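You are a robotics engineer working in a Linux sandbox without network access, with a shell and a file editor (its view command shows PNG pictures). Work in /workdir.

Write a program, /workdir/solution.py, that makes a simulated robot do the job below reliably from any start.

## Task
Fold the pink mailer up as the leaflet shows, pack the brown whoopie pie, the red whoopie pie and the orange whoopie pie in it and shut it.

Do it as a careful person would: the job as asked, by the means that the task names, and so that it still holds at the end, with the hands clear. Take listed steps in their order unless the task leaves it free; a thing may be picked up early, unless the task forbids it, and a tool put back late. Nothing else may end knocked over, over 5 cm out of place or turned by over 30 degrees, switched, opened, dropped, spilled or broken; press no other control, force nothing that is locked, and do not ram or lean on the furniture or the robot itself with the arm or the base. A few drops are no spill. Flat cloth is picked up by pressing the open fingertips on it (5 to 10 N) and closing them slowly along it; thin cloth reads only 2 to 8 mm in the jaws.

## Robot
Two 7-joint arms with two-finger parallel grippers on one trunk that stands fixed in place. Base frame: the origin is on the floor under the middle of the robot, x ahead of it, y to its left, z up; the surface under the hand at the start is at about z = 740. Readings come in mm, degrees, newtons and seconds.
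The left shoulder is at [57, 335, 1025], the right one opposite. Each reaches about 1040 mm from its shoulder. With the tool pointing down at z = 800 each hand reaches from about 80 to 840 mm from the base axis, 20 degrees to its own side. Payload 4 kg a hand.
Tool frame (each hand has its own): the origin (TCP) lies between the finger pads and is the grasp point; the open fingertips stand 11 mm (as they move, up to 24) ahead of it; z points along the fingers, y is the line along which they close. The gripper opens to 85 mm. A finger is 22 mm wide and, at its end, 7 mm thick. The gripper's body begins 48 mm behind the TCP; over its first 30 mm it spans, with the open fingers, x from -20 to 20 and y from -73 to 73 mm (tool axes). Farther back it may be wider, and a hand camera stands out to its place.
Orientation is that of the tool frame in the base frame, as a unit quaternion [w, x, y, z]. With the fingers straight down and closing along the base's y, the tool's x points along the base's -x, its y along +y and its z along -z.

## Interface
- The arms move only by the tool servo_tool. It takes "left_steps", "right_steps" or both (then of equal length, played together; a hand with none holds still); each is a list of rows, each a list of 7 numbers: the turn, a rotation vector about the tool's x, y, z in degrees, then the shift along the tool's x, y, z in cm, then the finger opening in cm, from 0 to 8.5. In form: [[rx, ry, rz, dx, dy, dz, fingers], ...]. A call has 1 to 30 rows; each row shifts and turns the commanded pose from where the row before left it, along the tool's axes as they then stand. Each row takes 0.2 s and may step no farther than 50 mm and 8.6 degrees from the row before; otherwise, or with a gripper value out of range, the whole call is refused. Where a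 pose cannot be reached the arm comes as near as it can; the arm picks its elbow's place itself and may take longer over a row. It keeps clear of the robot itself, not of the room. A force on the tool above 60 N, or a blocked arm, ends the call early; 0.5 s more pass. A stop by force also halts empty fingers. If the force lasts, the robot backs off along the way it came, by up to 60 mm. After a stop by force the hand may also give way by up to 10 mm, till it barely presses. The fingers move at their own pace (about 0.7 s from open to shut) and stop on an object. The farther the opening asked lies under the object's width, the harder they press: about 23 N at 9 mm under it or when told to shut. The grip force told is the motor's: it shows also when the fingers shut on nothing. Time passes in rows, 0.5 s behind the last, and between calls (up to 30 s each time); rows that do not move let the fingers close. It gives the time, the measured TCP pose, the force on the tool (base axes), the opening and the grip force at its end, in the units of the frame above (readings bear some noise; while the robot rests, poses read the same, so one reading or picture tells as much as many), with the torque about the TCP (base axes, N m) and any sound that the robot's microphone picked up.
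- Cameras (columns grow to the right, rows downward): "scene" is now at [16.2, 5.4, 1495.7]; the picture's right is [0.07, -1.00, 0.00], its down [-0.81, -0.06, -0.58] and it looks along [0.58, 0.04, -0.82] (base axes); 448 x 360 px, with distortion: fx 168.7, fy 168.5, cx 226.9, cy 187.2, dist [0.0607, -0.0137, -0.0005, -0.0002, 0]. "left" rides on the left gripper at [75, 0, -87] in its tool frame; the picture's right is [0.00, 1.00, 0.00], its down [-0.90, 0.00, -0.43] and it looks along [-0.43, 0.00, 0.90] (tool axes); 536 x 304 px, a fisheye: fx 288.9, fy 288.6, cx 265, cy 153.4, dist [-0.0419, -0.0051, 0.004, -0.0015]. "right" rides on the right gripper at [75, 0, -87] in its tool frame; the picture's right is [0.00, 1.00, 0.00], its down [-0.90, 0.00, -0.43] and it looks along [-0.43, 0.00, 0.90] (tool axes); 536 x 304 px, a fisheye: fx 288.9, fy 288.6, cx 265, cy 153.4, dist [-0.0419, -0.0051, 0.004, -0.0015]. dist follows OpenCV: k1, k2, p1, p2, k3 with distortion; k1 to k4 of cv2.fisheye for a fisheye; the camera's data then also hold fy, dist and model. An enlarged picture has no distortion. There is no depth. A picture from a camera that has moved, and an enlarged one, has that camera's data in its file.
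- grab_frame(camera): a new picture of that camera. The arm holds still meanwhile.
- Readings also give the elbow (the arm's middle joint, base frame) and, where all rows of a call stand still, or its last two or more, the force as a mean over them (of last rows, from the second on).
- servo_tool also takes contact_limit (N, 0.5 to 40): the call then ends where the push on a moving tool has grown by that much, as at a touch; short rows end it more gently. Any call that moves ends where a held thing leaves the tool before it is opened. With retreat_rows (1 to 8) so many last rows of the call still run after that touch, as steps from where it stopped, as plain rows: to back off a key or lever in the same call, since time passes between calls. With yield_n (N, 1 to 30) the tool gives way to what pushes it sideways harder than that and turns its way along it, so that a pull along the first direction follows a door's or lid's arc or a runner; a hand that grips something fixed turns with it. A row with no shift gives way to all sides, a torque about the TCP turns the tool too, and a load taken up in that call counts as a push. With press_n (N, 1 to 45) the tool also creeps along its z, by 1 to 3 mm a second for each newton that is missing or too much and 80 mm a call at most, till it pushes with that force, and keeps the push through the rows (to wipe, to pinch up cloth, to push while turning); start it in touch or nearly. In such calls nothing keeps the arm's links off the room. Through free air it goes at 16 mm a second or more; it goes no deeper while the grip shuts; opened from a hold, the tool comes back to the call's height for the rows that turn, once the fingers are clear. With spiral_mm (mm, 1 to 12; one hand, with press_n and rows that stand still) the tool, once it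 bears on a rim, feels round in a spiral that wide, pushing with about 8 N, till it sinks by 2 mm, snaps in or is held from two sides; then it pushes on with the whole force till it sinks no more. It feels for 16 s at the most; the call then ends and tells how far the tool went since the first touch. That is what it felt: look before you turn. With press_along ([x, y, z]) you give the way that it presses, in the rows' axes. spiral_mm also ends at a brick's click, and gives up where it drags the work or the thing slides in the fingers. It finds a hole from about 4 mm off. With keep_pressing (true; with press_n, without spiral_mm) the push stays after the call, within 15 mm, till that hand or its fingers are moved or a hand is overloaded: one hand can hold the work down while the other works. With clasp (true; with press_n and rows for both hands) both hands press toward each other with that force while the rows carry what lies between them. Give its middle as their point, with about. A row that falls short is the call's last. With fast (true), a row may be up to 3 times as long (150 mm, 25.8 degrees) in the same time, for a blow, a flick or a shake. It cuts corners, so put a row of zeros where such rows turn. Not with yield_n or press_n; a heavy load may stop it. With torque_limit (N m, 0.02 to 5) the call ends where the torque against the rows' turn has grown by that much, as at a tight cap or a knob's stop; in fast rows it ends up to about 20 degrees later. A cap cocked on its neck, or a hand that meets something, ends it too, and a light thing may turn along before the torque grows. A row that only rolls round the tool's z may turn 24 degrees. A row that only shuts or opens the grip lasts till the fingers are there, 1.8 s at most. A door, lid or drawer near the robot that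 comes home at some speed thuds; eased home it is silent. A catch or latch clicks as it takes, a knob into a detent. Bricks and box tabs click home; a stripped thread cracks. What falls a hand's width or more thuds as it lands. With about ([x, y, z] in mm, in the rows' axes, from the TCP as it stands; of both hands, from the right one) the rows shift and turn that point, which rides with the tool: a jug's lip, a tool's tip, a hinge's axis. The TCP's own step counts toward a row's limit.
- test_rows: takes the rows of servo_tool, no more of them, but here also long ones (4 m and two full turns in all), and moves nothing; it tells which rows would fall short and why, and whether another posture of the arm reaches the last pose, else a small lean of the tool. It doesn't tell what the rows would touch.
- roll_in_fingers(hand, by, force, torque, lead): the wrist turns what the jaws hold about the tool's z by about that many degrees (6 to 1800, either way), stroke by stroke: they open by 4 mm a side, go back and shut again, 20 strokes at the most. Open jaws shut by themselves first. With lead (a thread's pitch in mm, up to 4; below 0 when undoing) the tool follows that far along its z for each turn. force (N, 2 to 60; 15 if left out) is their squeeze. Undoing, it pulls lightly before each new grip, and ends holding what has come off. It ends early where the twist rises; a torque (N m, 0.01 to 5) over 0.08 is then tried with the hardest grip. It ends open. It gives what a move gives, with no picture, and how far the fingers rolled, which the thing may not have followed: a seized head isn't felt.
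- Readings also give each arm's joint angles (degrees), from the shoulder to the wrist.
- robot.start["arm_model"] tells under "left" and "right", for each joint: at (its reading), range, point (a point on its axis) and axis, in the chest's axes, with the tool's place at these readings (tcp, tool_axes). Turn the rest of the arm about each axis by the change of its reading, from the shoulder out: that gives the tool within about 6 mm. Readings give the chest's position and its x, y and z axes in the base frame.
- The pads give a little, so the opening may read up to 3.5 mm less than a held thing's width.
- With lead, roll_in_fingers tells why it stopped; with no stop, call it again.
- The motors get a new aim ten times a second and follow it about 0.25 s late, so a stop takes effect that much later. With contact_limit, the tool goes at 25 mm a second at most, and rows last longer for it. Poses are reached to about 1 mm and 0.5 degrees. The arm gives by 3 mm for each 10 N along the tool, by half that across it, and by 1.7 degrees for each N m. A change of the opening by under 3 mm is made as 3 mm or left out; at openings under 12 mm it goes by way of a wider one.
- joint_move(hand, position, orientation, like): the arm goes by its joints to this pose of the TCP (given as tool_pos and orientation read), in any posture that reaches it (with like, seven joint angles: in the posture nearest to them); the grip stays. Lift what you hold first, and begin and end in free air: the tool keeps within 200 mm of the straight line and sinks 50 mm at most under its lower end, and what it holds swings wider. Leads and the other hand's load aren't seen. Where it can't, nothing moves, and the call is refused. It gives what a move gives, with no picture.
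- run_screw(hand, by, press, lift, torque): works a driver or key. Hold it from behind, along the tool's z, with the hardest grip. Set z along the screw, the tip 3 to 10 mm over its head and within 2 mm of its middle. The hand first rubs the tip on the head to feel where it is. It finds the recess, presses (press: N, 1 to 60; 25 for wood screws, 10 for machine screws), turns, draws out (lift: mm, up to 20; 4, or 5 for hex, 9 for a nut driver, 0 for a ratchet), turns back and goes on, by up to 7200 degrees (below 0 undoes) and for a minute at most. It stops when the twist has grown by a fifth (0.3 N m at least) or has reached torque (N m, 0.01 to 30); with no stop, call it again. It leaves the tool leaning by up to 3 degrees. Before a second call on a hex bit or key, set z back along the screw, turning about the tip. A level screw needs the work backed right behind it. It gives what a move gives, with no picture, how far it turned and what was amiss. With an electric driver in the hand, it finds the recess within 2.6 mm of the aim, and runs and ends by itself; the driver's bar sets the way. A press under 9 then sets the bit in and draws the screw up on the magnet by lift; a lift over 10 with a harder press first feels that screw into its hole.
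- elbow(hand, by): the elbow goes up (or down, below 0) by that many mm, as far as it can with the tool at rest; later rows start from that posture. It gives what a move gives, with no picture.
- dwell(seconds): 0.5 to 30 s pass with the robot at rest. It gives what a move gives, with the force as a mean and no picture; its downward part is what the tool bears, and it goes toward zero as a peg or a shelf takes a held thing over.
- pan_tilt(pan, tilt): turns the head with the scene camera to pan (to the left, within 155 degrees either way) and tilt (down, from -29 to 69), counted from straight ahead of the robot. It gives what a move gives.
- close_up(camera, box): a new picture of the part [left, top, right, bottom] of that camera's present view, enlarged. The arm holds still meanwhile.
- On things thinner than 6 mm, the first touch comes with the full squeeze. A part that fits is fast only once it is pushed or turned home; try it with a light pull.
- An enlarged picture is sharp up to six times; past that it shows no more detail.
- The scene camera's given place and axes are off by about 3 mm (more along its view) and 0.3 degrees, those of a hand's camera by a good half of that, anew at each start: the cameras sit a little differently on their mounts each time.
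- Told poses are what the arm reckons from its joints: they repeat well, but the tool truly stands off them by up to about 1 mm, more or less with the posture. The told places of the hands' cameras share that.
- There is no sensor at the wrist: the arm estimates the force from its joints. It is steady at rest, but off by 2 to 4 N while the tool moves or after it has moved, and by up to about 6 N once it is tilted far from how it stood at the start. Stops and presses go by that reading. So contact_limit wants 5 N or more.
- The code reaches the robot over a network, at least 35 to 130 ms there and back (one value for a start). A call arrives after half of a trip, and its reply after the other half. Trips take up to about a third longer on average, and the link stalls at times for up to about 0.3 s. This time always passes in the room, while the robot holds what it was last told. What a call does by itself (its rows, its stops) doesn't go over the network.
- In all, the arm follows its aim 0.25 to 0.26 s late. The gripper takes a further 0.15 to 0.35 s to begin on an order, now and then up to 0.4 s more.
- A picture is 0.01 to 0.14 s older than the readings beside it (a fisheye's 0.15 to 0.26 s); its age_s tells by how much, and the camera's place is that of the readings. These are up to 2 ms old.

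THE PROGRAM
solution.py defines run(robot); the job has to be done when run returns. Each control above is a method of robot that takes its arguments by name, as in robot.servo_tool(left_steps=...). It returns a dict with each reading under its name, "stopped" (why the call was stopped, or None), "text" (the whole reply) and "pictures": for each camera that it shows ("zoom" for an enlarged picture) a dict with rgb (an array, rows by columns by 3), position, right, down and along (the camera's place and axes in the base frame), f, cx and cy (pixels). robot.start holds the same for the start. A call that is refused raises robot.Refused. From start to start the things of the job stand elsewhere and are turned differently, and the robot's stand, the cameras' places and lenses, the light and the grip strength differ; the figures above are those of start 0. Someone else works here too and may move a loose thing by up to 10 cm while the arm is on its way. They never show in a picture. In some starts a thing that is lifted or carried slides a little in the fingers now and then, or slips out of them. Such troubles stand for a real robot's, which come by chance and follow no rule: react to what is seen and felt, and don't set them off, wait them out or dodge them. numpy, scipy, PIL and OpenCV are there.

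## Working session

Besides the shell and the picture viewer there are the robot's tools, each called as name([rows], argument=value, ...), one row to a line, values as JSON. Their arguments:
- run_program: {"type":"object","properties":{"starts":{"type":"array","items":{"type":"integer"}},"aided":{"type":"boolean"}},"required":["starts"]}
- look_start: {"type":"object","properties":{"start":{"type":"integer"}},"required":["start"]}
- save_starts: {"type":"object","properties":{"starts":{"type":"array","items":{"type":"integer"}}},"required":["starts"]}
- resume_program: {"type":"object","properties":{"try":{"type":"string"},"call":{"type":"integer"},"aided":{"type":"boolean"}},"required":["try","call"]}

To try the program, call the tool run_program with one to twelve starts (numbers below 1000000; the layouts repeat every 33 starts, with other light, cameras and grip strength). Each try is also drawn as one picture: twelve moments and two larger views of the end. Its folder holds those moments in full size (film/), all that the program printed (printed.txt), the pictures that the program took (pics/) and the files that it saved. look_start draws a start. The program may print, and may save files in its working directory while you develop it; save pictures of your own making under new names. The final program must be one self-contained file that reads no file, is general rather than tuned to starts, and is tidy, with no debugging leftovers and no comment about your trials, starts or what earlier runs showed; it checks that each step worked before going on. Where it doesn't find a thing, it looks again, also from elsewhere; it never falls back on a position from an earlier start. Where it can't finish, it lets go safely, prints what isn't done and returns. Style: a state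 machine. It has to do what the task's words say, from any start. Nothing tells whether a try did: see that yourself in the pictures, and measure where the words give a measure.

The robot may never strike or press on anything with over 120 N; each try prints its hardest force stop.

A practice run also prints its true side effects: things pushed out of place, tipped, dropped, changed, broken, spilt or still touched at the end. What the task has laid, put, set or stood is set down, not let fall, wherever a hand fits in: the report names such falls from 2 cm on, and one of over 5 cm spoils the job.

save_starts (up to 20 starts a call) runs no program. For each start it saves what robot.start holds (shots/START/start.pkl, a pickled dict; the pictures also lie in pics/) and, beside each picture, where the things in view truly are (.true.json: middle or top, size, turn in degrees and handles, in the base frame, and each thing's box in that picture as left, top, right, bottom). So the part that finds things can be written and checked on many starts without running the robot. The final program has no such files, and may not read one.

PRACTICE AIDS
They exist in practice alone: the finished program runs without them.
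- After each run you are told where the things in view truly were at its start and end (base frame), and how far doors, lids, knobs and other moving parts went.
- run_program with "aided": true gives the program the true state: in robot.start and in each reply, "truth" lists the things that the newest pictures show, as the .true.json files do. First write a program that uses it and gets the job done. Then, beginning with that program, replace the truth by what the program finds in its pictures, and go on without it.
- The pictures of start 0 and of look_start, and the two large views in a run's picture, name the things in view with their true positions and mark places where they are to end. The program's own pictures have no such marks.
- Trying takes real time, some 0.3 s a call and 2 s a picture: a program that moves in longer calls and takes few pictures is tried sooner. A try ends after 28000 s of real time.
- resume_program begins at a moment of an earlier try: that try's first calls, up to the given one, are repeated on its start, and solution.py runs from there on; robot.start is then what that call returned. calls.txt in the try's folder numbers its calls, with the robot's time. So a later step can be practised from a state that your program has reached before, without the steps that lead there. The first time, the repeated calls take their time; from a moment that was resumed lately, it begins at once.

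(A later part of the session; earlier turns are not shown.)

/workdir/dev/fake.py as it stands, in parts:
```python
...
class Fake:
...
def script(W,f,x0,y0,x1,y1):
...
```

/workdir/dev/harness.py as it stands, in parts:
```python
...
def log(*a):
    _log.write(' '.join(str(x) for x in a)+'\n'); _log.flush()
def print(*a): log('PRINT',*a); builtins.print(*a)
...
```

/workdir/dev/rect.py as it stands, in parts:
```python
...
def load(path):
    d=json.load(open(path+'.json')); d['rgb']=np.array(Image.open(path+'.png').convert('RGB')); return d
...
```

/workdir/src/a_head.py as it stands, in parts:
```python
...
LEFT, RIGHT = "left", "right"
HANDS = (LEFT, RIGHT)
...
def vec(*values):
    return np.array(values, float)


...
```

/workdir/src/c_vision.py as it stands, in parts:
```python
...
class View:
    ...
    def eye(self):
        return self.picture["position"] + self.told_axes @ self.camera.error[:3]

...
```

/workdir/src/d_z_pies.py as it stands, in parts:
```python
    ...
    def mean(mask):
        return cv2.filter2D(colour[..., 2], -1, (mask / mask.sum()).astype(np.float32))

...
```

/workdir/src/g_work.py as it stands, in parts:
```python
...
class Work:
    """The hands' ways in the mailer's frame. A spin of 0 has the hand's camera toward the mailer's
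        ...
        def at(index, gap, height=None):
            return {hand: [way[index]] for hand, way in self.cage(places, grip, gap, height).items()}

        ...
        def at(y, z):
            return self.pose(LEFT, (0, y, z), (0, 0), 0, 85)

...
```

```bash
cd /workdir && cat dev/clear.py dev/t_table.py && cat > dev/ik.py <<'E'
import numpy as np,pickle,cv2
from scipy.spatial.transform import Rotation as Ro
S=pickle.load(open('/workdir/shots/17/start.pkl','rb'))
class Arm:
    def __init__(s,h):
        m=S['arm_model'][h]; s.h=h; s.at=np.array(m['at']); s.rng=np.array(m['range']); s.P=np.array(m['point'])+S['chest position']; s.A=np.array(m['axis']); s.A/=np.linalg.norm(s.A,axis=1)[:,None]
        s.tcp=np.array(m['tcp'])+S['chest position']; s.ax=np.array(m['tool_axes']).T; s.q=np.array([-70,5,-58,108,4,70,100.])
    def fk(s,q):
        R=np.eye(3); t=np.zeros(3); P=[];A=[]
        for k in range(7):
            P.append(R@s.P[k]+t); A.append(R@s.A[k])
            r=cv2.Rodrigues(s.A[k]*np.radians(q[k]-s.at[k]))[0]; t=R@(s.P[k]-r@s.P[k])+t; R=R@r
        return R@s.tcp+t,R@s.ax,np.array(P),np.array(A)
    def solve(s,p,R,it=6):
        q=s.q.copy()
        for i in range(it*4):
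            p0,R0,P,A=s.fk(q); e=np.r_[(p-p0)/300,cv2.Rodrigues(R@R0.T)[0][:,0]]
            if i>=it and np.abs(e).max()<2e-3: break
            J=np.vstack([np.cross(A,p0-P).T/300,A.T])
            m=np.minimum(q-s.rng[:,0],s.rng[:,1]-q); sg=np.sign(s.rng.mean(1)-q)
            g=np.r_[np.cross(A[:3],P[3]-P[:3])[:,2]/400,0,0,0,0]*.15+sg*np.maximum(0,1-m/20)**2*.6*np.array([1,1,1,0,1,1,1])
            free=np.ones(7,bool)
            for _ in range(3):
                Jf=J*free; Ji=Jf.T@np.linalg.inv(Jf@Jf.T+1e-4*np.eye(6)); d=Ji@e+(np.eye(7)-Ji@Jf)@(g*free)*(i<it); d=np.degrees(d); d*=min(1,8/np.abs(d).max())
                bad=((q+d<s.rng[:,0])|(q+d>s.rng[:,1]))&free
                if not bad.any(): break
                free&=~bad
            q=np.clip(q+d,*s.rng.T)
        s.q=q; p0,R0,P,A=s.fk(q); s.pts=P
        return np.linalg.norm(p-p0),np.degrees(np.linalg.norm(cv2.Rodrigues(R@R0.T)[0]))
if __name__=='__main__':
    for h in('left','right'):
        a=Arm(h); p,R,P,A=a.fk(np.array(S[h+'_joint angles'])); print(p,S[h+'_tool_pos'],R.round(2),P[3],S[h+'_elbow'])
E
python3 dev/ik.py
```

```text
import numpy as np, cv2
from scipy.spatial.transform import Rotation as Rot
from scipy.spatial import cKDTree
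def V(*a): return np.array(a,float)
def tip(w): return np.sqrt(57.5**2-(w/2-5.7)**2)-33.2
def rz(a): return Rot.from_euler('z',a,degrees=True).as_matrix()
def swing(l): return Rot.from_rotvec([-l[1],l[0],0],degrees=True).as_matrix()
def sin(a): return np.sin(np.radians(a))
def cos(a): return np.cos(np.radians(a))
def rect(x0,x1,y0,y1): return [(x0,y0),(x1,y0),(x1,y1),(x0,y1)]
PAN={'base':(None,None,None,rect(-103.3,103.3,-51.5,51.5)),
 'F':('base',(0,-51.5),(0,-1),rect(-100,100,-109.3,-51.5)),
 'B':('base',(0,51.5),(0,1),rect(-100,100,51.5,109.7)),
 'Lid':('B',(0,109.7),(0,1),rect(-93,93,109.7,209)),
 'Tuck':('Lid',(0,209),(0,1),[(-87.5,209),(87.5,209),(87.5,243),(82,255),(70,260.5),(-70,260.5),(-82,255),(-87.5,243)])}
for n,g in (('R',1),('L',-1)):
    m=lambda P:[(g*x,y) for x,y in P]
    PAN[n+'o']=('base',(g*103.3,0),(g,0),m(rect(103.3,161.3,-53,53)))
    PAN[n+'t']=(n+'o',(g*161.3,0),(g,0),m(rect(161.3,168,-49,49)))
    PAN[n+'i']=(n+'t',(g*168,0),(g,0),m([(168,-49),(224.7,-46),(224.7,-9),(227,-9),(227,9),(224.7,9),(224.7,46),(168,49)]))
    for e,p,s in (('fe','F',-1),('be','B',1)):
        PAN[n+e]=(p,(g*100,0),(g,0),m([(100,s*55),(147.5,s*55),(147.5,s*92),(122,s*107.5),(100,s*107.5)]))
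    PAN[n+'w']=('Lid',(g*92,0),(g,0),m([(92,112),(110,116),(126,126),(137,140),(141,153),(141,185),(92,203)]))
def poses(A):
    T={}
    for k,(par,p,d,_) in PAN.items():
        if par is None: T[k]=(np.eye(3),np.zeros(3)); continue
        R=Rot.from_rotvec(V(d[1],-d[0],0)*A.get(k,0),degrees=True).as_matrix(); c=V(*p,1.5); R0,t0=T[par]
        T[k]=(R0@R,R0@(c-R@c)+t0)
    return T
def boxpts(lo,hi,s=2.5):
    ax=[np.linspace(a,b,max(2,int(abs(b-a)/s)+1)) for a,b in zip(lo,hi)]
    G=np.stack(np.meshgrid(*ax,indexing='ij'),-1); m=np.ones(G.shape[:3],bool); m[1:-1,1:-1,1:-1]=False
    return G[m]
def link(a,b,r,hx):
    a,b=V(*a),V(*b); L=np.linalg.norm(b-a); u=(b-a)/L; n=V(-u[1],u[0]); P=boxpts((-hx,-r*.7,-r),(hx,L+r*.7,r),3)
    return np.c_[P[:,0],a+P[:,1:2]*u+P[:,2:3]*n]
_h={}
def hand(w):
    if w in _h: return _h[w]
    t=tip(w); o={}; a=np.arcsin((w/2-5.7)/57.5)-np.arcsin(-5.7/57.5)
    d=V(25,20); kn=V(30.6,-81)+V(d[0]*np.cos(a)+d[1]*np.sin(a),-d[0]*np.sin(a)+d[1]*np.cos(a))
    for s,n in ((1,'+'),(-1,'-')):
        f=V(1,s,1)
        o['pad'+n]=np.r_[boxpts((-11,w/2,t-37),(11,w/2+6.5,t),2),boxpts((-7.5,w/2+6,t-37),(7.5,w/2+13,t-5),2)]*f
        o['foll'+n]=link((w/2+7,t-43),(w/2+25,t-47),6,13.5)*f
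        o['coup'+n]=np.r_[link((w/2+25,t-47),kn,6,8),link(kn,(30.6,-81),6,6)]*f
        o['knuck'+n]=link((w/2+7,t-43),(12.7,t-43-(t+33.2)),6,19.5)*f
    th=np.linspace(0,2*np.pi,60); 
    o['body']=np.r_[boxpts((-12,-43,-101),(12,43,-68),4),np.concatenate([np.c_[r*np.cos(th),r*np.sin(th),np.full(60,z)] for r,z in [(15,-101),(27,-101)]+[(38,z) for z in range(-101,-330,-6)]])]
    o['side']=boxpts((-53,-16,-119),(-29,16,-83),3)
    o['cam']=boxpts((-13,-14,-26),(13,14,0),3)@Rot.from_euler('y',-25.5,degrees=True).as_matrix().T+V(75,0,-87)
    o['white']=boxpts((37,-48,-166),(82,48,-141),4)
    _h[w]=o; return o
def place(h,p,lean=(0,0),spin=0,w=0):
    R=swing(lean)@rz(-90-(1 if h=='right' else -1)*spin)@np.diag([1.,-1,-1]); t=V(*p)-R[:,2]*tip(w)
    return {k:v@R.T+t for k,v in hand(w).items()}
def pdist(P,poly):
    poly=np.array(poly,float); a=poly; e=np.roll(poly,-1,0)-a; D=P[:,None,:2]-a
    u=np.clip((D*e).sum(-1)/(e*e).sum(-1),0,1); d=np.linalg.norm(D-u[...,None]*e,axis=-1).min(1)
    y=P[:,1:2]; c=((a[:,1]>y)!=(a[:,1]+e[:,1]>y))&(P[:,:1]<a[:,0]+(y-a[:,1])*e[:,0]/(e[:,1]+1e-12))
    d=np.where(c.sum(1)%2==1,0,d); z=abs(P[:,2]-1.5)-1.5
    return np.where(d>0,np.hypot(d,np.maximum(z,0)),z)
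def clear(H,A,lim=8,other=None,table=True):
    T=poses(A); out=[]; names=np.concatenate([[k]*len(v) for k,v in H.items()]); P=np.concatenate(list(H.values()))
    for k,(R,t) in T.items():
        Q=(P-t)@R; m=abs(Q[:,2])<lim+4
        if m.any():
            d=pdist(Q[m],PAN[k][3]); i=d.argmin()
            if d[i]<lim:
                out.append('%s:%s'%(k,','.join('%s %.1f'%(n,d[names[m]==n].min()) for n in sorted(set(names[m][d<lim])))))
    if table and P[:,2].min()<lim: out.append('table:%s %.1f'%(names[P[:,2].argmin()],P[:,2].min()))
    if other:
        d,_=cKDTree(np.concatenate(list(other.values()))).query(P); out.append('hands:%s %.0f'%(names[d.argmin()],d.min()))
    return ' | '.join(out)
def draw(Hs,A,s=1.4,extra=()):
    T=poses(A); ims=[]
    for ax,org in (((0,1),(230,250)),((0,2),(230,330)),((1,2),(230,330))):
        im=np.full((int(400*s),int(460*s),3),255,np.uint8); f=lambda P:np.c_[(P[:,ax[0]]+org[0])*s,(org[1]-P[:,ax[1]])*s].round().astype(np.int32)
        for H,col in zip(Hs,((120,120,255),(60,170,60),(200,200,0))):
            for v in H.values(): 
                o=im.copy(); cv2.fillConvexPoly(o,cv2.convexHull(f(v)),col); im=cv2.addWeighted(im,.6,o,.4,0)
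        for k,(R,t) in T.items():
            P=np.array(PAN[k][3],float); cv2.polylines(im,[f(np.c_[P,np.full(len(P),1.5)]@R.T+t)],True,(200,0,100),1,cv2.LINE_AA)
        for P in extra: cv2.polylines(im,[cv2.convexHull(f(P))],True,(120,60,0),1,cv2.LINE_AA)
        ims.append(im)
    return np.hstack(ims)
def save(ims):
    from PIL import Image
    Image.fromarray(np.vstack(ims)).save('/workdir/view/a.png')
def mind(H,A,skip=('base',)):
    T=poses(A); P=np.concatenate(list(H.values())); best=(30,'')
    for k,(R,t) in T.items():
        if k in skip: continue
        Q=(P-t)@R; m=abs(Q[:,2])<25
        if m.any(): best=min(best,(float(pdist(Q[m][::2],PAN[k][3]).min()),k))
    return best
def handd(H,O): return float(cKDTree(np.concatenate(list(O.values()))[::3]).query(np.concatenate(list(H.values()))[::3])[0].min())
from vis import *
def tmap(t,v):
    cells=np.stack(np.meshgrid(np.arange(220),np.arange(260)),-1); sp=np.dstack([t.CORNER+4*cells,np.full(cells.shape[:2],740)])
    im=np.clip(v.sample(v.rgb,v.project(sp))*170,0,255).astype(np.uint8)
    im[(t.distances<2)]//=np.array([1,2,3],np.uint8); im[abs(t.margin(sp))<2.1]=(255,255,0)
    return np.ascontiguousarray(im[::-1].transpose(1,0,2)[::-1])
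def px(P): c=(P[...,:2]-Table.CORNER)/4; return np.stack([259-c[...,1],219-c[...,0]],-1).round().astype(np.int32)
def drawm(im,m,col):
    for p in px(m.world(PATTERN.point[~PATTERN.creased])): cv2.circle(im,tuple(p),0,col)
if __name__=='__main__':
    ims=[]
    for s in range(33):
        st,T=shot(s); pic=st['pictures']['scene']
        if s in (0,13,18,20): pic=loadpic(f'/workdir/runs/056_start{s}/pics/006_zoom')
        v=View(pic,Camera('scene')); b=T['pink mailer']; m,_=fit([v],Mailer(*b['centre'][:2],b['yaw'],740),dict(x=10,y=10,yaw=3))
        t0=time.time(); t=Table(v,m); f=lambda e:e and (round(float(np.degrees(np.arctan2(e[0][1],e[0][0])))),float(e[1]))
        g=t.folding_place(m); R=t.route(m,g); rm=[t.room(r.world(PATTERN.point)).min() for r in R]
        print(s,f(t.front),f(t.right),'y',g.y,'turn %.0f n%d room %.0f/%.0f edge %.0f'%(R[-1].yaw-m.yaw,len(R),rm[0],min(rm),min(t.margin(r.world(BALANCE)) for r in R)),'%.1f'%(time.time()-t0)); im=tmap(t,v); cv2.putText(im,str(s),(3,212),0,.6,(255,255,255),2); ims.append(im)
        drawm(im,g,(0,0,255)); drawm(im,t.square_place(m,t.bench_inset(),g.y).changed({}),(0,160,0)); cv2.polylines(im,[px(np.array([r.world(BALANCE) for r in R]))],False,(0,0,0))
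    save(ims,7,1900)
[552.17709309 299.18669278 985.45033708] [551.8, 298.9, 985.6] [[-1. -0.  0.]
 [-0.  1.  0.]
 [-0.  0. -1.]] [ 308.39902476  496.61559072 1320.90336798] [308.0, 496.9, 1320.9]
[ 490.20189534 -234.76418912 1015.01945457] [490.2, -235.1, 1014.6] [[-1. -0.  0.]
 [-0.  1. -0.]
 [-0. -0. -1.]] [ 251.55683299 -431.12779198 1385.75242371] [252.1, -430.8, 1386.2]
```

```bash
cd /workdir && python3 dev/t_table.py | cut -d' ' -f1-8 | paste - - - && cat > dev/reach.py <<'E'
# reach.py x0 y0 x1 y1 : IK follow of the fake script
from fake import *
import ik
def check(a,script=script,verbose=False):
    f=Fake(); W=Work(f); script(W,f,*a); tags=list(dict.fromkeys(t for t,_ in f.log)); arms={h:ik.Arm(h) for h in HANDS}; out=[]
    for h in HANDS:
        for _ in range(8): arms[h].solve(*f.log[0][1][h][:2])
    last={h:None for h in HANDS}
    for t in tags:
        L=[s for u,s in f.log if u==t]; bad=[]
        for h in HANDS:
            E=[];Q=[];B=[]
            for s in L:
                key=(s[h][0].tobytes(),s[h][1].tobytes())
                if key!=last[h] or not E: e=arms[h].solve(*s[h][:2],it=3); last[h]=key
                E.append(e); Q.append(arms[h].q); P=arms[h].pts
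                o=ik_other[h]; seg=np.linspace(P[3],s[h][0]-120*s[h][1][:,2],2); seg=np.vstack([np.linspace(P[3],P[5],8),np.linspace(P[5],s[h][0]-120*s[h][1][:,2],6)])
                B.append((np.hypot(np.hypot(*(seg[:,:2]-o).T),np.maximum(0,seg[:,2]-1060)).min(),P[3][2]))
            E=np.max(E,0); Q=np.array(Q); B=np.min(B,0); m=np.minimum(Q-arms[h].rng[:,0],arms[h].rng[:,1]-Q).min(0)
            if E[0]>1.5 or E[1]>1 or m[[0,1,2,4,5,6]].min()<4 or B[0]<150 or B[1]<950 or verbose: bad.append('%s err %.0f/%.0f j%s body %.0f elb %.0f'%(h[0],*E,{k+1:int(m[k]) for k in range(7) if m[k]<(20 if verbose else 6)},*B))
        if bad: out.append('  %s: %s'%(t,' | '.join(bad)))
    return out
ik_other={LEFT:vec(60,-330),RIGHT:vec(60,330)}
def one(a): return str(a)+'\n'+'\n'.join(check(a))
if __name__=='__main__':
    from multiprocessing import Pool
    cases=[tuple(float(v) for v in c.split(',')) for c in sys.argv[1:]]
    for o in Pool(4).map(one,cases): print(o)
E
nproc; time OMP_NUM_THREADS=1 python3 dev/reach.py 397,-170,505,-169 393,-290,505,-170 497,-317,531,-170 397,-330,505,-250
```

```text
0 (0, 341.0) (90, -452.0) y -175 turn	1 (0, 336.5) (90, -398.0) y -220 turn	2 (0, 339.5) (90, -496.0) y -330 turn
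3 (0, 344.0) (90, -340.0) y -170 turn	4 (0, 396.5) (90, -448.0) y -215 turn	5 (0, 443.0) (90, -444.0) y -315 turn
6 (0, 341.0) (90, -496.0) y -330 turn	7 (0, 345.5) (90, -456.0) y -245 turn	8 (0, 395.0) (90, -498.0) y -230 turn
9 (0, 395.0) (90, -442.0) y -200 turn	10 (0, 338.0) None y -315 turn 128	11 (0, 348.5) (90, -396.0) y -215 turn
12 (-2, 341.0) (90, -400.0) y -250 turn	13 (0, 444.5) (90, -506.0) y -170 turn	14 (0, 341.0) (90, -400.0) y -235 turn
15 (0, 341.0) (90, -398.0) y -210 turn	16 (0, 338.0) (90, -392.0) y -170 turn	17 (0, 345.5) (90, -496.0) y -300 turn
18 (0, 443.0) (90, -398.0) y -205 turn	19 (0, 399.5) (90, -506.0) y -285 turn	20 (0, 342.5) (90, -504.0) y -280 turn
21 (0, 441.5) (90, -404.0) y -130 turn	22 (0, 350.0) (90, -394.0) y -205 turn	23 (0, 350.0) (90, -400.0) y -270 turn
24 (0, 345.5) (90, -396.0) y -220 turn	25 (0, 345.5) (90, -448.0) y -245 turn	26 (0, 393.5) (90, -450.0) y -285 turn
27 (0, 344.0) (90, -398.0) y -230 turn	28 (0, 491.0) (90, -404.0) y -220 turn	29 (0, 344.0) (90, -498.0) y -290 turn
30 (0, 339.5) (90, -500.0) y -265 turn	31 (0, 348.5) (90, -446.0) y -185 turn	32 (0, 339.5) (90, -446.0) y -305 turn
2
(397.0, -170.0, 505.0, -169.0)
  brace left: l err 320/173 j{7: 0} body 206 elb 958 | r err 322/48 j{3: 1, 4: 0, 6: 0, 7: 0} body 415 elb 966
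  ears right: r err 258/37 j{3: 4, 4: 0, 7: 0} body 683 elb 1201
  brace right: r err 56/10 j{1: 0, 3: 0} body 699 elb 1282
  ears left: r err 56/10 j{1: 0, 3: 0} body 699 elb 1343
  lift left: r err 56/10 j{1: 0, 3: 0} body 699 elb 1343
  roll left: r err 56/10 j{1: 0, 3: 0} body 699 elb 1343
  lift right: r err 71/56 j{1: 0, 3: 2, 6: 2} body 763 elb 1122
  roll right: r err 58/11 j{1: 0, 3: 1, 6: 2, 7: 1} body 718 elb 1162
  left: l err 237/124 j{2: 1, 4: 0, 5: 0, 6: 1, 7: 0} body 262 elb 783 | r err 64/19 j{1: 0, 3: 0, 7: 2} body 730 elb 1288
  rim right: l err 188/61 j{2: 0, 3: 2, 4: 0, 5: 0, 6: 1, 7: 0} body 332 elb 777 | r err 63/16 j{1: 3, 7: 2} body 772 elb 1270
  wing left: l err 55/11 j{2: 0, 3: 0, 6: 0} body 614 elb 777 | r err 22/6 j{1: 3, 7: 2} body 772 elb 1270
  rim left: l err 63/5 j{2: 0, 3: 0, 6: 0} body 509 elb 780 | r err 52/11 j{1: 3, 6: 4, 7: 2} body 772 elb 1209
  wing right: l err 63/5 j{2: 0, 3: 0, 6: 0} body 509 elb 780 | r err 141/30 j{1: 0, 6: 0, 7: 2} body 792 elb 1149
  flap: l err 63/5 j{2: 0, 3: 0, 6: 0} body 509 elb 780 | r err 147/35 j{1: 0, 3: 1, 4: 0, 6: 1, 7: 2} body 642 elb 1210
  lower: l err 200/35 j{2: 0, 3: 0, 5: 0, 6: 0} body 301 elb 780 | r err 263/32 j{1: 0, 3: 1, 4: 3, 5: 0, 6: 0, 7: 0} body 648 elb 1176
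  tuck: l err 197/35 j{2: 0, 3: 0, 5: 0, 6: 0} body 311 elb 777 | r err 255/18 j{1: 0, 3: 1, 4: 5, 5: 0, 6: 0, 7: 0} body 732 elb 1079
  press: l err 197/16 j{2: 0, 3: 0, 5: 0, 6: 0} body 457 elb 777 | r err 483/68 j{1: 0, 2: 0, 3: 0, 4: 0, 5: 0, 6: 0, 7: 0} body 665 elb 777
(393.0, -290.0, 505.0, -170.0)
  under: r err 0/0 j{6: 2} body 885 elb 1015
  front: l err 0/0 j{} body 84 elb 1224
  brace left: l err 419/151 j{2: 0, 3: 0, 5: 0, 6: 0, 7: 0} body 162 elb 786 | r err 352/56 j{3: 0, 4: 0, 6: 0, 7: 0} body 454 elb 984
  ears right: l err 42/22 j{3: 0, 5: 0, 6: 4, 7: 1} body 397 elb 869 | r err 0/0 j{3: 0, 7: 3} body 888 elb 1150
  brace right: l err 89/35 j{2: 0, 3: 0, 5: 0, 6: 0, 7: 1} body 374 elb 782 | r err 0/0 j{1: 0, 3: 0} body 768 elb 1240
  ears left: l err 155/35 j{2: 0, 3: 0, 5: 0, 6: 0} body 323 elb 782 | r err 0/0 j{1: 0, 3: 3} body 772 elb 1350
  lift left: l err 96/35 j{2: 0, 3: 0, 5: 0, 6: 0} body 373 elb 779 | r err 0/0 j{1: 0, 3: 3} body 772 elb 1350
  roll left: l err 103/37 j{2: 0, 3: 0, 5: 0, 6: 0} body 376 elb 779 | r err 0/0 j{1: 0, 3: 3} body 772 elb 1350
  lift right: l err 4/6 j{3: 0, 5: 0} body 369 elb 880 | r err 90/39 j{1: 0, 6: 0, 7: 5} body 787 elb 1008
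  roll right: l err 4/6 j{3: 0, 5: 0} body 369 elb 880 | r err 36/8 j{1: 0, 3: 0, 6: 5, 7: 1} body 766 elb 1170
  left: l err 126/79 j{2: 2, 3: 0, 5: 0, 6: 0, 7: 1} body 232 elb 800 | r err 64/17 j{1: 0, 3: 3, 7: 3} body 762 elb 1275
  rim right: l err 136/74 j{7: 1} body 494 elb 1105 | r err 64/16 j{1: 2, 7: 3} body 773 elb 1265
  wing left: r err 23/6 j{1: 2, 7: 3} body 773 elb 1265
  rim left: r err 52/10 j{1: 2, 6: 0, 7: 3} body 773 elb 1195
  wing right: r err 144/29 j{1: 0, 6: 0, 7: 3} body 797 elb 1138
  flap: r err 149/36 j{1: 0, 3: 2, 4: 0, 6: 0, 7: 3} body 643 elb 1207
  lower: r err 254/33 j{1: 0, 3: 0, 4: 2, 5: 0, 6: 0, 7: 1} body 648 elb 1181
  tuck: r err 255/15 j{1: 0, 3: 0, 4: 0, 5: 0, 6: 0, 7: 3} body 733 elb 1057
  press: r err 485/68 j{1: 0, 2: 0, 3: 0, 4: 0, 5: 0, 6: 0, 7: 4} body 666 elb 777
(497.0, -317.0, 531.0, -170.0)
  back: r err 0/0 j{6: 4, 7: 3} body 767 elb 985
  front: l err 0/0 j{} body 127 elb 1189 | r err 0/0 j{7: 5} body 942 elb 950
  brace left: l err 776/174 j{4: 0, 5: 3, 6: 3, 7: 0} body 15 elb 913 | r err 371/60 j{3: 0, 4: 0, 6: 0, 7: 1} body 448 elb 960
  ears right: r err 274/40 j{3: 0, 4: 3} body 707 elb 1109
  brace right: l err 78/21 j{7: 2} body 426 elb 966 | r err 0/0 j{1: 1, 3: 4} body 771 elb 1213
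  ears left: l err 86/18 j{7: 2} body 434 elb 1029 | r err 0/0 j{1: 2, 3: 4} body 784 elb 1340
  lift left: r err 0/0 j{1: 2, 3: 4} body 784 elb 1340
  roll left: r err 0/0 j{1: 2, 3: 4} body 784 elb 1340
  lift right: r err 81/38 j{1: 0, 6: 0, 7: 3} body 786 elb 984
  roll right: r err 43/9 j{1: 1, 3: 4, 6: 3, 7: 1} body 774 elb 1152
  left: l err 315/126 j{2: 0, 4: 0, 5: 4, 6: 0, 7: 0} body 265 elb 774 | r err 68/19 j{1: 0, 3: 1, 7: 2} body 763 elb 1279
  rim right: l err 170/53 j{2: 0, 3: 5, 5: 0, 6: 0, 7: 0} body 377 elb 775 | r err 68/17 j{1: 3, 7: 2} body 787 elb 1263
  wing left: l err 35/12 j{2: 0, 3: 1, 6: 0} body 620 elb 777 | r err 28/8 j{1: 3, 7: 2} body 787 elb 1263
  rim left: l err 62/5 j{2: 0, 3: 0, 6: 0} body 528 elb 780 | r err 60/12 j{1: 3, 6: 2, 7: 2} body 787 elb 1199
  wing right: l err 62/5 j{2: 0, 3: 0, 6: 0} body 528 elb 780 | r err 150/32 j{1: 3, 6: 2, 7: 2} body 810 elb 1142
  flap: l err 62/5 j{2: 0, 3: 0, 6: 0} body 528 elb 780 | r err 156/37 j{1: 0, 3: 1, 4: 3, 6: 2, 7: 2} body 658 elb 1212
  lower: l err 183/34 j{2: 0, 3: 0, 5: 0, 6: 0} body 322 elb 777 | r err 267/33 j{1: 0, 3: 1, 5: 0, 6: 0, 7: 0} body 664 elb 1159
  tuck: l err 184/34 j{2: 0, 3: 0, 5: 0, 6: 0} body 333 elb 777 | r err 249/19 j{1: 0, 3: 1, 5: 0, 6: 0, 7: 0} body 752 elb 1092
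  press: l err 184/15 j{2: 0, 3: 0, 5: 0, 6: 0} body 472 elb 778 | r err 302/28 j{1: 0, 3: 0, 4: 0, 5: 0, 6: 0, 7: 0} body 682 elb 1072
(397.0, -330.0, 505.0, -250.0)
  under: l err 0/0 j{} body 115 elb 1181 | r err 0/0 j{6: 2} body 896 elb 989
  back: l err 0/0 j{} body 116 elb 1189
  front: l err 0/0 j{} body 50 elb 1198
  brace left: l err 749/176 j{4: 0, 5: 3, 6: 1, 7: 0} body 15 elb 902 | r err 362/58 j{3: 0, 4: 0, 6: 1, 7: 0} body 465 elb 961
  ears right: r err 1/0 j{3: 0, 7: 4} body 906 elb 1125
  brace right: l err 37/11 j{7: 1} body 401 elb 968 | r err 0/0 j{1: 3, 3: 5} body 774 elb 1220
  ears left: l err 33/7 j{7: 1} body 406 elb 1015 | r err 0/0 j{1: 3} body 789 elb 1347
  lift left: r err 0/0 j{1: 3} body 789 elb 1347
  roll left: r err 0/0 j{1: 3} body 789 elb 1347
  lift right: r err 73/35 j{1: 0, 6: 0, 7: 3} body 786 elb 995
  roll right: r err 33/7 j{1: 3, 3: 5, 6: 1, 7: 0} body 777 elb 1152
  left: l err 362/140 j{2: 0, 3: 0, 4: 0, 5: 0, 6: 0, 7: 0} body 273 elb 773 | r err 55/16 j{1: 0, 6: 3, 7: 1} body 778 elb 1189
  rim right: l err 181/26 j{2: 0, 3: 0, 5: 0, 6: 0} body 492 elb 777 | r err 44/9 j{1: 0, 6: 1, 7: 1} body 788 elb 1189
  wing left: l err 19/5 j{2: 0, 3: 0, 6: 0} body 553 elb 779 | r err 13/3 j{1: 0, 7: 1} body 790 elb 1211
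  rim left: l err 21/2 j{2: 1, 3: 2, 5: 3, 6: 0} body 382 elb 781 | r err 46/10 j{1: 0, 6: 3, 7: 1} body 789 elb 1197
  wing right: l err 17/2 j{2: 1, 5: 3, 6: 0} body 382 elb 781 | r err 144/31 j{1: 3, 6: 3, 7: 1} body 814 elb 1149
  flap: l err 17/2 j{2: 1, 5: 3, 6: 0} body 382 elb 781 | r err 150/34 j{1: 0, 3: 0, 4: 1, 6: 3, 7: 1} body 705 elb 1217
  lower: l err 142/39 j{2: 0, 3: 0, 5: 3, 6: 0} body 261 elb 777 | r err 200/23 j{1: 0, 3: 0, 4: 5, 5: 0, 7: 0} body 711 elb 1282
  tuck: l err 151/39 j{2: 0, 3: 0, 5: 0, 6: 0} body 278 elb 777 | r err 177/9 j{1: 0, 3: 0, 5: 0, 7: 0} body 778 elb 1289
  press: l err 151/15 j{2: 1, 3: 0, 5: 0, 6: 0} body 394 elb 788 | r err 175/26 j{1: 0, 3: 0, 5: 0, 7: 0} body 730 elb 1298
real	0m8.723s
user	0m16.229s
sys	0m0.085s
```

View /workdir/view/a.png

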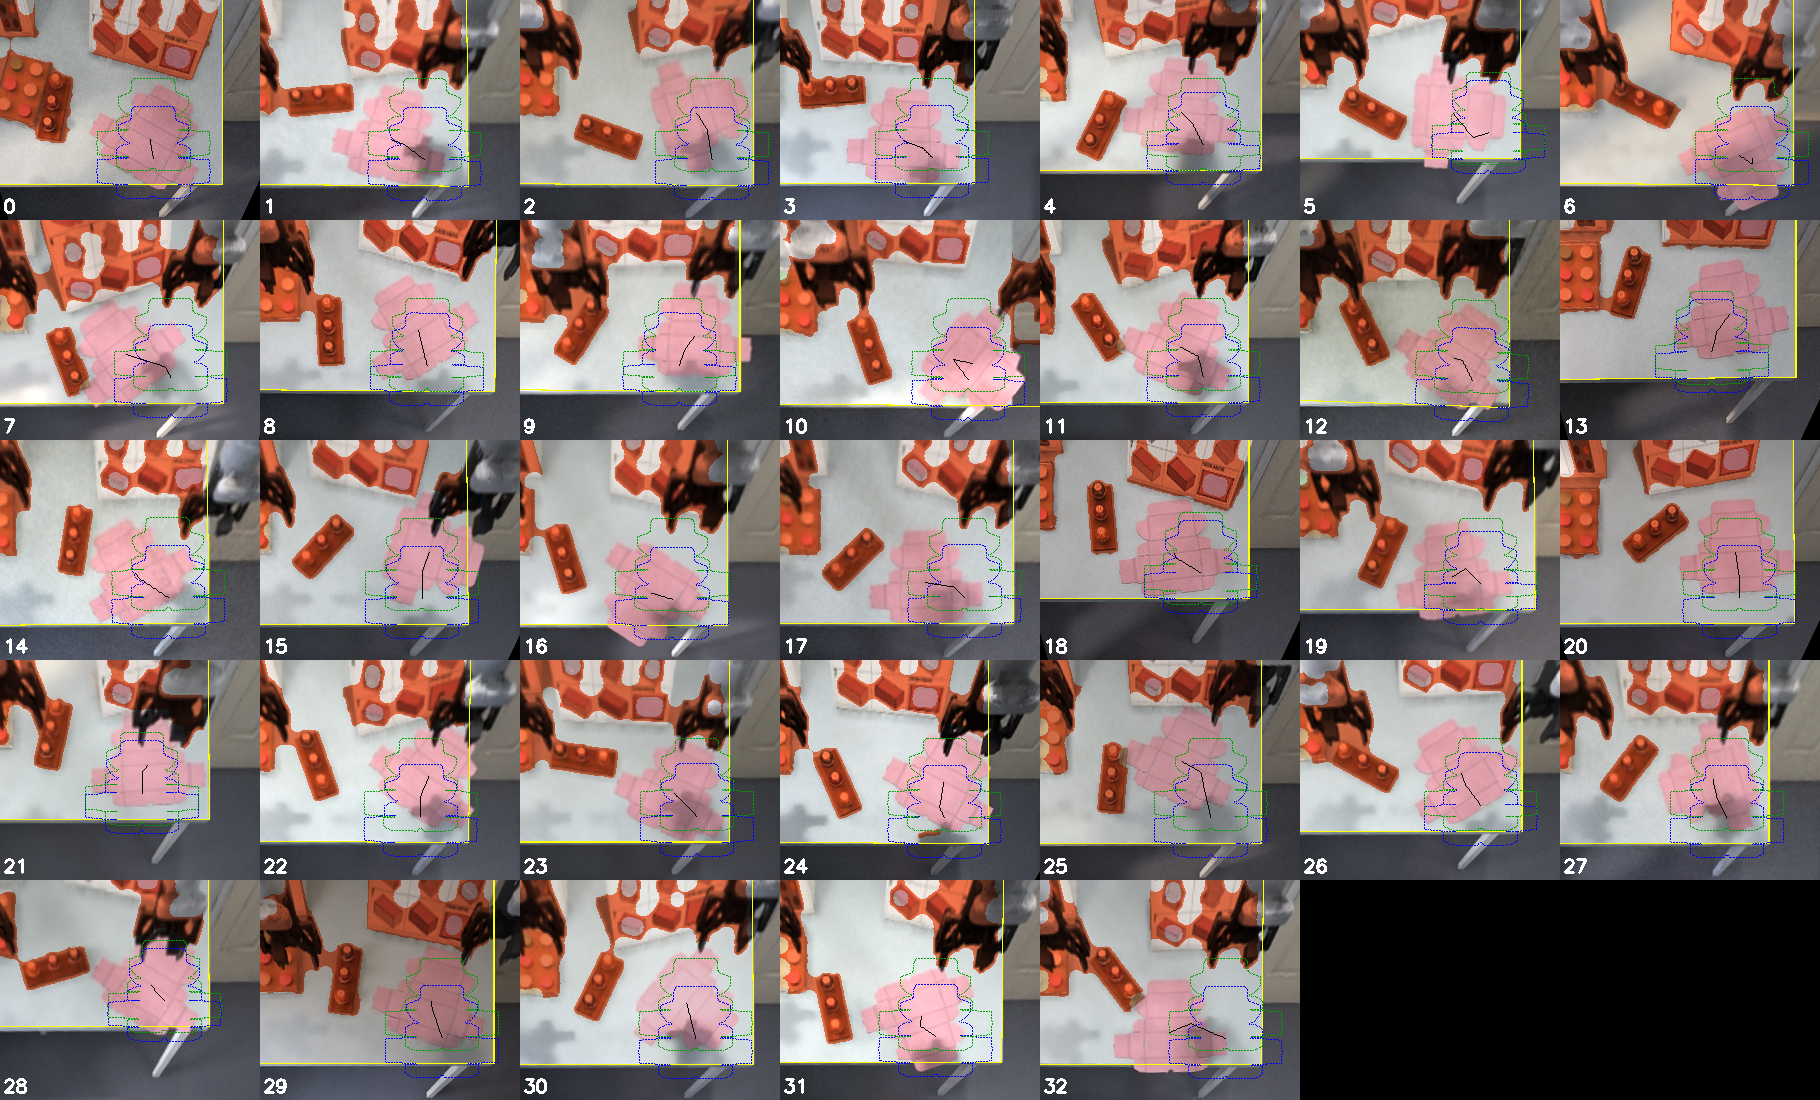

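```bash
cd /workdir && ls runs/059_start0 | head -80 | tr '\n' ' '; cat > /tmp/a.py <<'E'
import sys; sys.path.insert(0,'/workdir/dev')
from reach import *
f=Fake(); W=Work(f); script(W,f,397,-170,505,-169); arms={h:ik.Arm(h) for h in HANDS}
for h in HANDS:
    for _ in range(8): arms[h].solve(*f.log[0][1][h][:2])
for i,(t,s) in enumerate(f.log):
    for h in HANDS: e=arms[h].solve(*s[h][:2],it=3)
    if t in('shove','brace left') and i%4==0 or i%60==0: print(t,*[(arms[h].q.round().astype(int)) for h in HANDS],[round(np.degrees(np.arctan2(s[h][1][1,0],s[h][1][0,0]))) for h in HANDS])
    if t=='ears right': break
E
python3 /tmp/a.py; ls runs/059_start0/pics | tail -5; cat runs/059_start0/pics/*left.json | tail -30 | tr -d '\n ' | cut -c1-600
```

```text
calls.txt film film.png log.txt look_012.pkl look_018.pkl look_028.pkl look_033.pkl look_043.pkl look_058.pkl look_061.pkl look_073.pkl look_086.pkl look_093.pkl look_105.pkl look_112.pkl look_122.pkl look_129.pkl look_136.pkl look_147.pkl look_154.pkl look_161.pkl look_175.pkl look_183.pkl look_199.pkl look_210.pkl look_224.pkl look_232.pkl look_248.pkl look_255.pkl look_260.pkl look_281.pkl pics printed.txt solution.py state_000_survey.pkl state_013_lay_at_edge.pkl state_043_calibrate_all.pkl state_058_raise_back_wall.pkl state_086_raise_front_wall.pkl state_105_move_to_bench.pkl state_112_fold_ears.pkl state_161_close_left_side.pkl state_199_close_right_side.pkl state_248_bring_near.pkl state_260_pack.pkl under [ 19  28 -30 105   7  38  40] [-41  23 -34 114  -7  50 100] [-90, 85]
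back [113  70  47 114 -43 -15  34] [-23  70   2  74 -65  94  58] [-99, 0]
back [124  43  56 127 -61   3 156] [-26  43  -3  85 -23  75  47] [-174, 14]
front [104  50  40 106 -31   9 128] [-66  78 -65 120  45  31 162] [-175, 178]
shove [ 80  34  18 102 -10  33 122] [-79  62 -85 109  35  66 164] [-179, 180]
shove [ 69  51  11  81 -12  49 126] [-79  62 -85 109  35  66 164] [180, 180]
shove [ 65  53  10  77 -10  51 127] [-79  62 -85 109  35  66 164] [180, 180]
shove [ 62  55   8  73  -8  53 128] [-79  62 -85 109  35  66 164] [180, 180]
shove [ 58  56   7  68  -7  55 129] [-79  62 -85 109  35  66 164] [180, 180]
shove [ 55  59   6  63  -6  58 131] [-79  62 -85 109  35  66 164] [180, 180]
shove [ 56  43   4  81  -5  49 131] [-79  62 -85 109  35  66 164] [-180, 180]
shove [ 15  26 -30 124 -18   2 159] [-79  62 -85 109  35  66 164] [-176, 180]
brace left [ 15  26 -30 124 -15   2 156] [-74  55 -71 105  21  61 160] [-176, 164]
brace left [ 15  26 -30 124 -15   2 156] [-64  49 -51  99   1  61 155] [-176, 142]
brace left [ 15  26 -30 124 -15   2 156] [-53  47 -32  92 -15  66 143] [-176, 115]
brace left [ 17  26 -28 123 -19   3 152] [-45  48 -20  87 -25  72 131] [-170, 90]
brace left [ 27  26 -17 119 -33   8 135] [-41  47 -15  88 -29  73 134] [-144, 90]
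brace left [ 39  26  -2 116 -43  14 112] [-39  47 -10  88 -31  74 137] [-117, 90]
brace left [ 50  28  12 112 -48  20  85] [-37  46  -7  88 -33  75 138] [-86, 90]
brace left [ 58  30  23 108 -49  26  54] [-36  46  -5  88 -35  76 139] [-53, 90]
brace left [ 63  33  30 104 -49  31  22] [-35  46  -3  88 -36  77 140] [-21, 90]
brace left [ 66  36  35 100 -48  36 -10] [-34  46  -2  88 -36  77 141] [8, 90]
brace left [ 68  39  38  95 -46  39 -43] [-33  46  -1  88 -37  77 141] [36, 90]
brace left [ 68  42  39  90 -44  43 -77] [-33  46   0  88 -37  78 142] [64, 90]
brace left [  68   44   40   85  -42   46 -110] [-33  46   0  88 -38  78 142] [94, 90]
brace left [  67   47   39   80  -39   50 -144] [-32  46   1  88 -38  78 142] [125, 90]
brace left [  65   52   34   80  -40   43 -158] [-32  46   1  88 -38  78 142] [140, 90]
brace left [  61   55   28   81  -38   37 -159] [-32  46   1  88 -38  78 142] [140, 90]
brace left [  61   55   27   81  -37   36 -159] [-32  46   1  88 -38  78 142] [140, 90]
322_right.png
323_zoom.json
323_zoom.png
324_zoom.json
324_zoom.png
{"position":[405.6,253.2,1100.6],"right":[-0.0006,1.0,0.0007],"down":[0.9025,0.0003,0.4307],"along":[0.4307,0.0009,-0.9025],"f":288.9,"cx":265.0,"cy":153.4,"fy":288.6,"dist":[-0.0419,-0.0051,0.004,-0.0015],"model":"fisheye","age_s":0.221}{"position":[559.7,12.6,959.7],"right":[-0.4907,-0.8713,-0.0072],"down":[-0.787,0.4398,0.4328],"along":[-0.3739,0.218,-0.9015],"f":288.9,"cx":265.0,"cy":153.4,"fy":288.6,"dist":[-0.0419,-0.0051,0.004,-0.0015],"model":"fisheye","age_s":0.237}{"position":[431.1,-3.6,961.5],"right":[-0.0003,-1.0,0.0032],"down":[-0.9013,0.0016,0.4331],"along":[-0.4331,-0.0028,-0.9
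```

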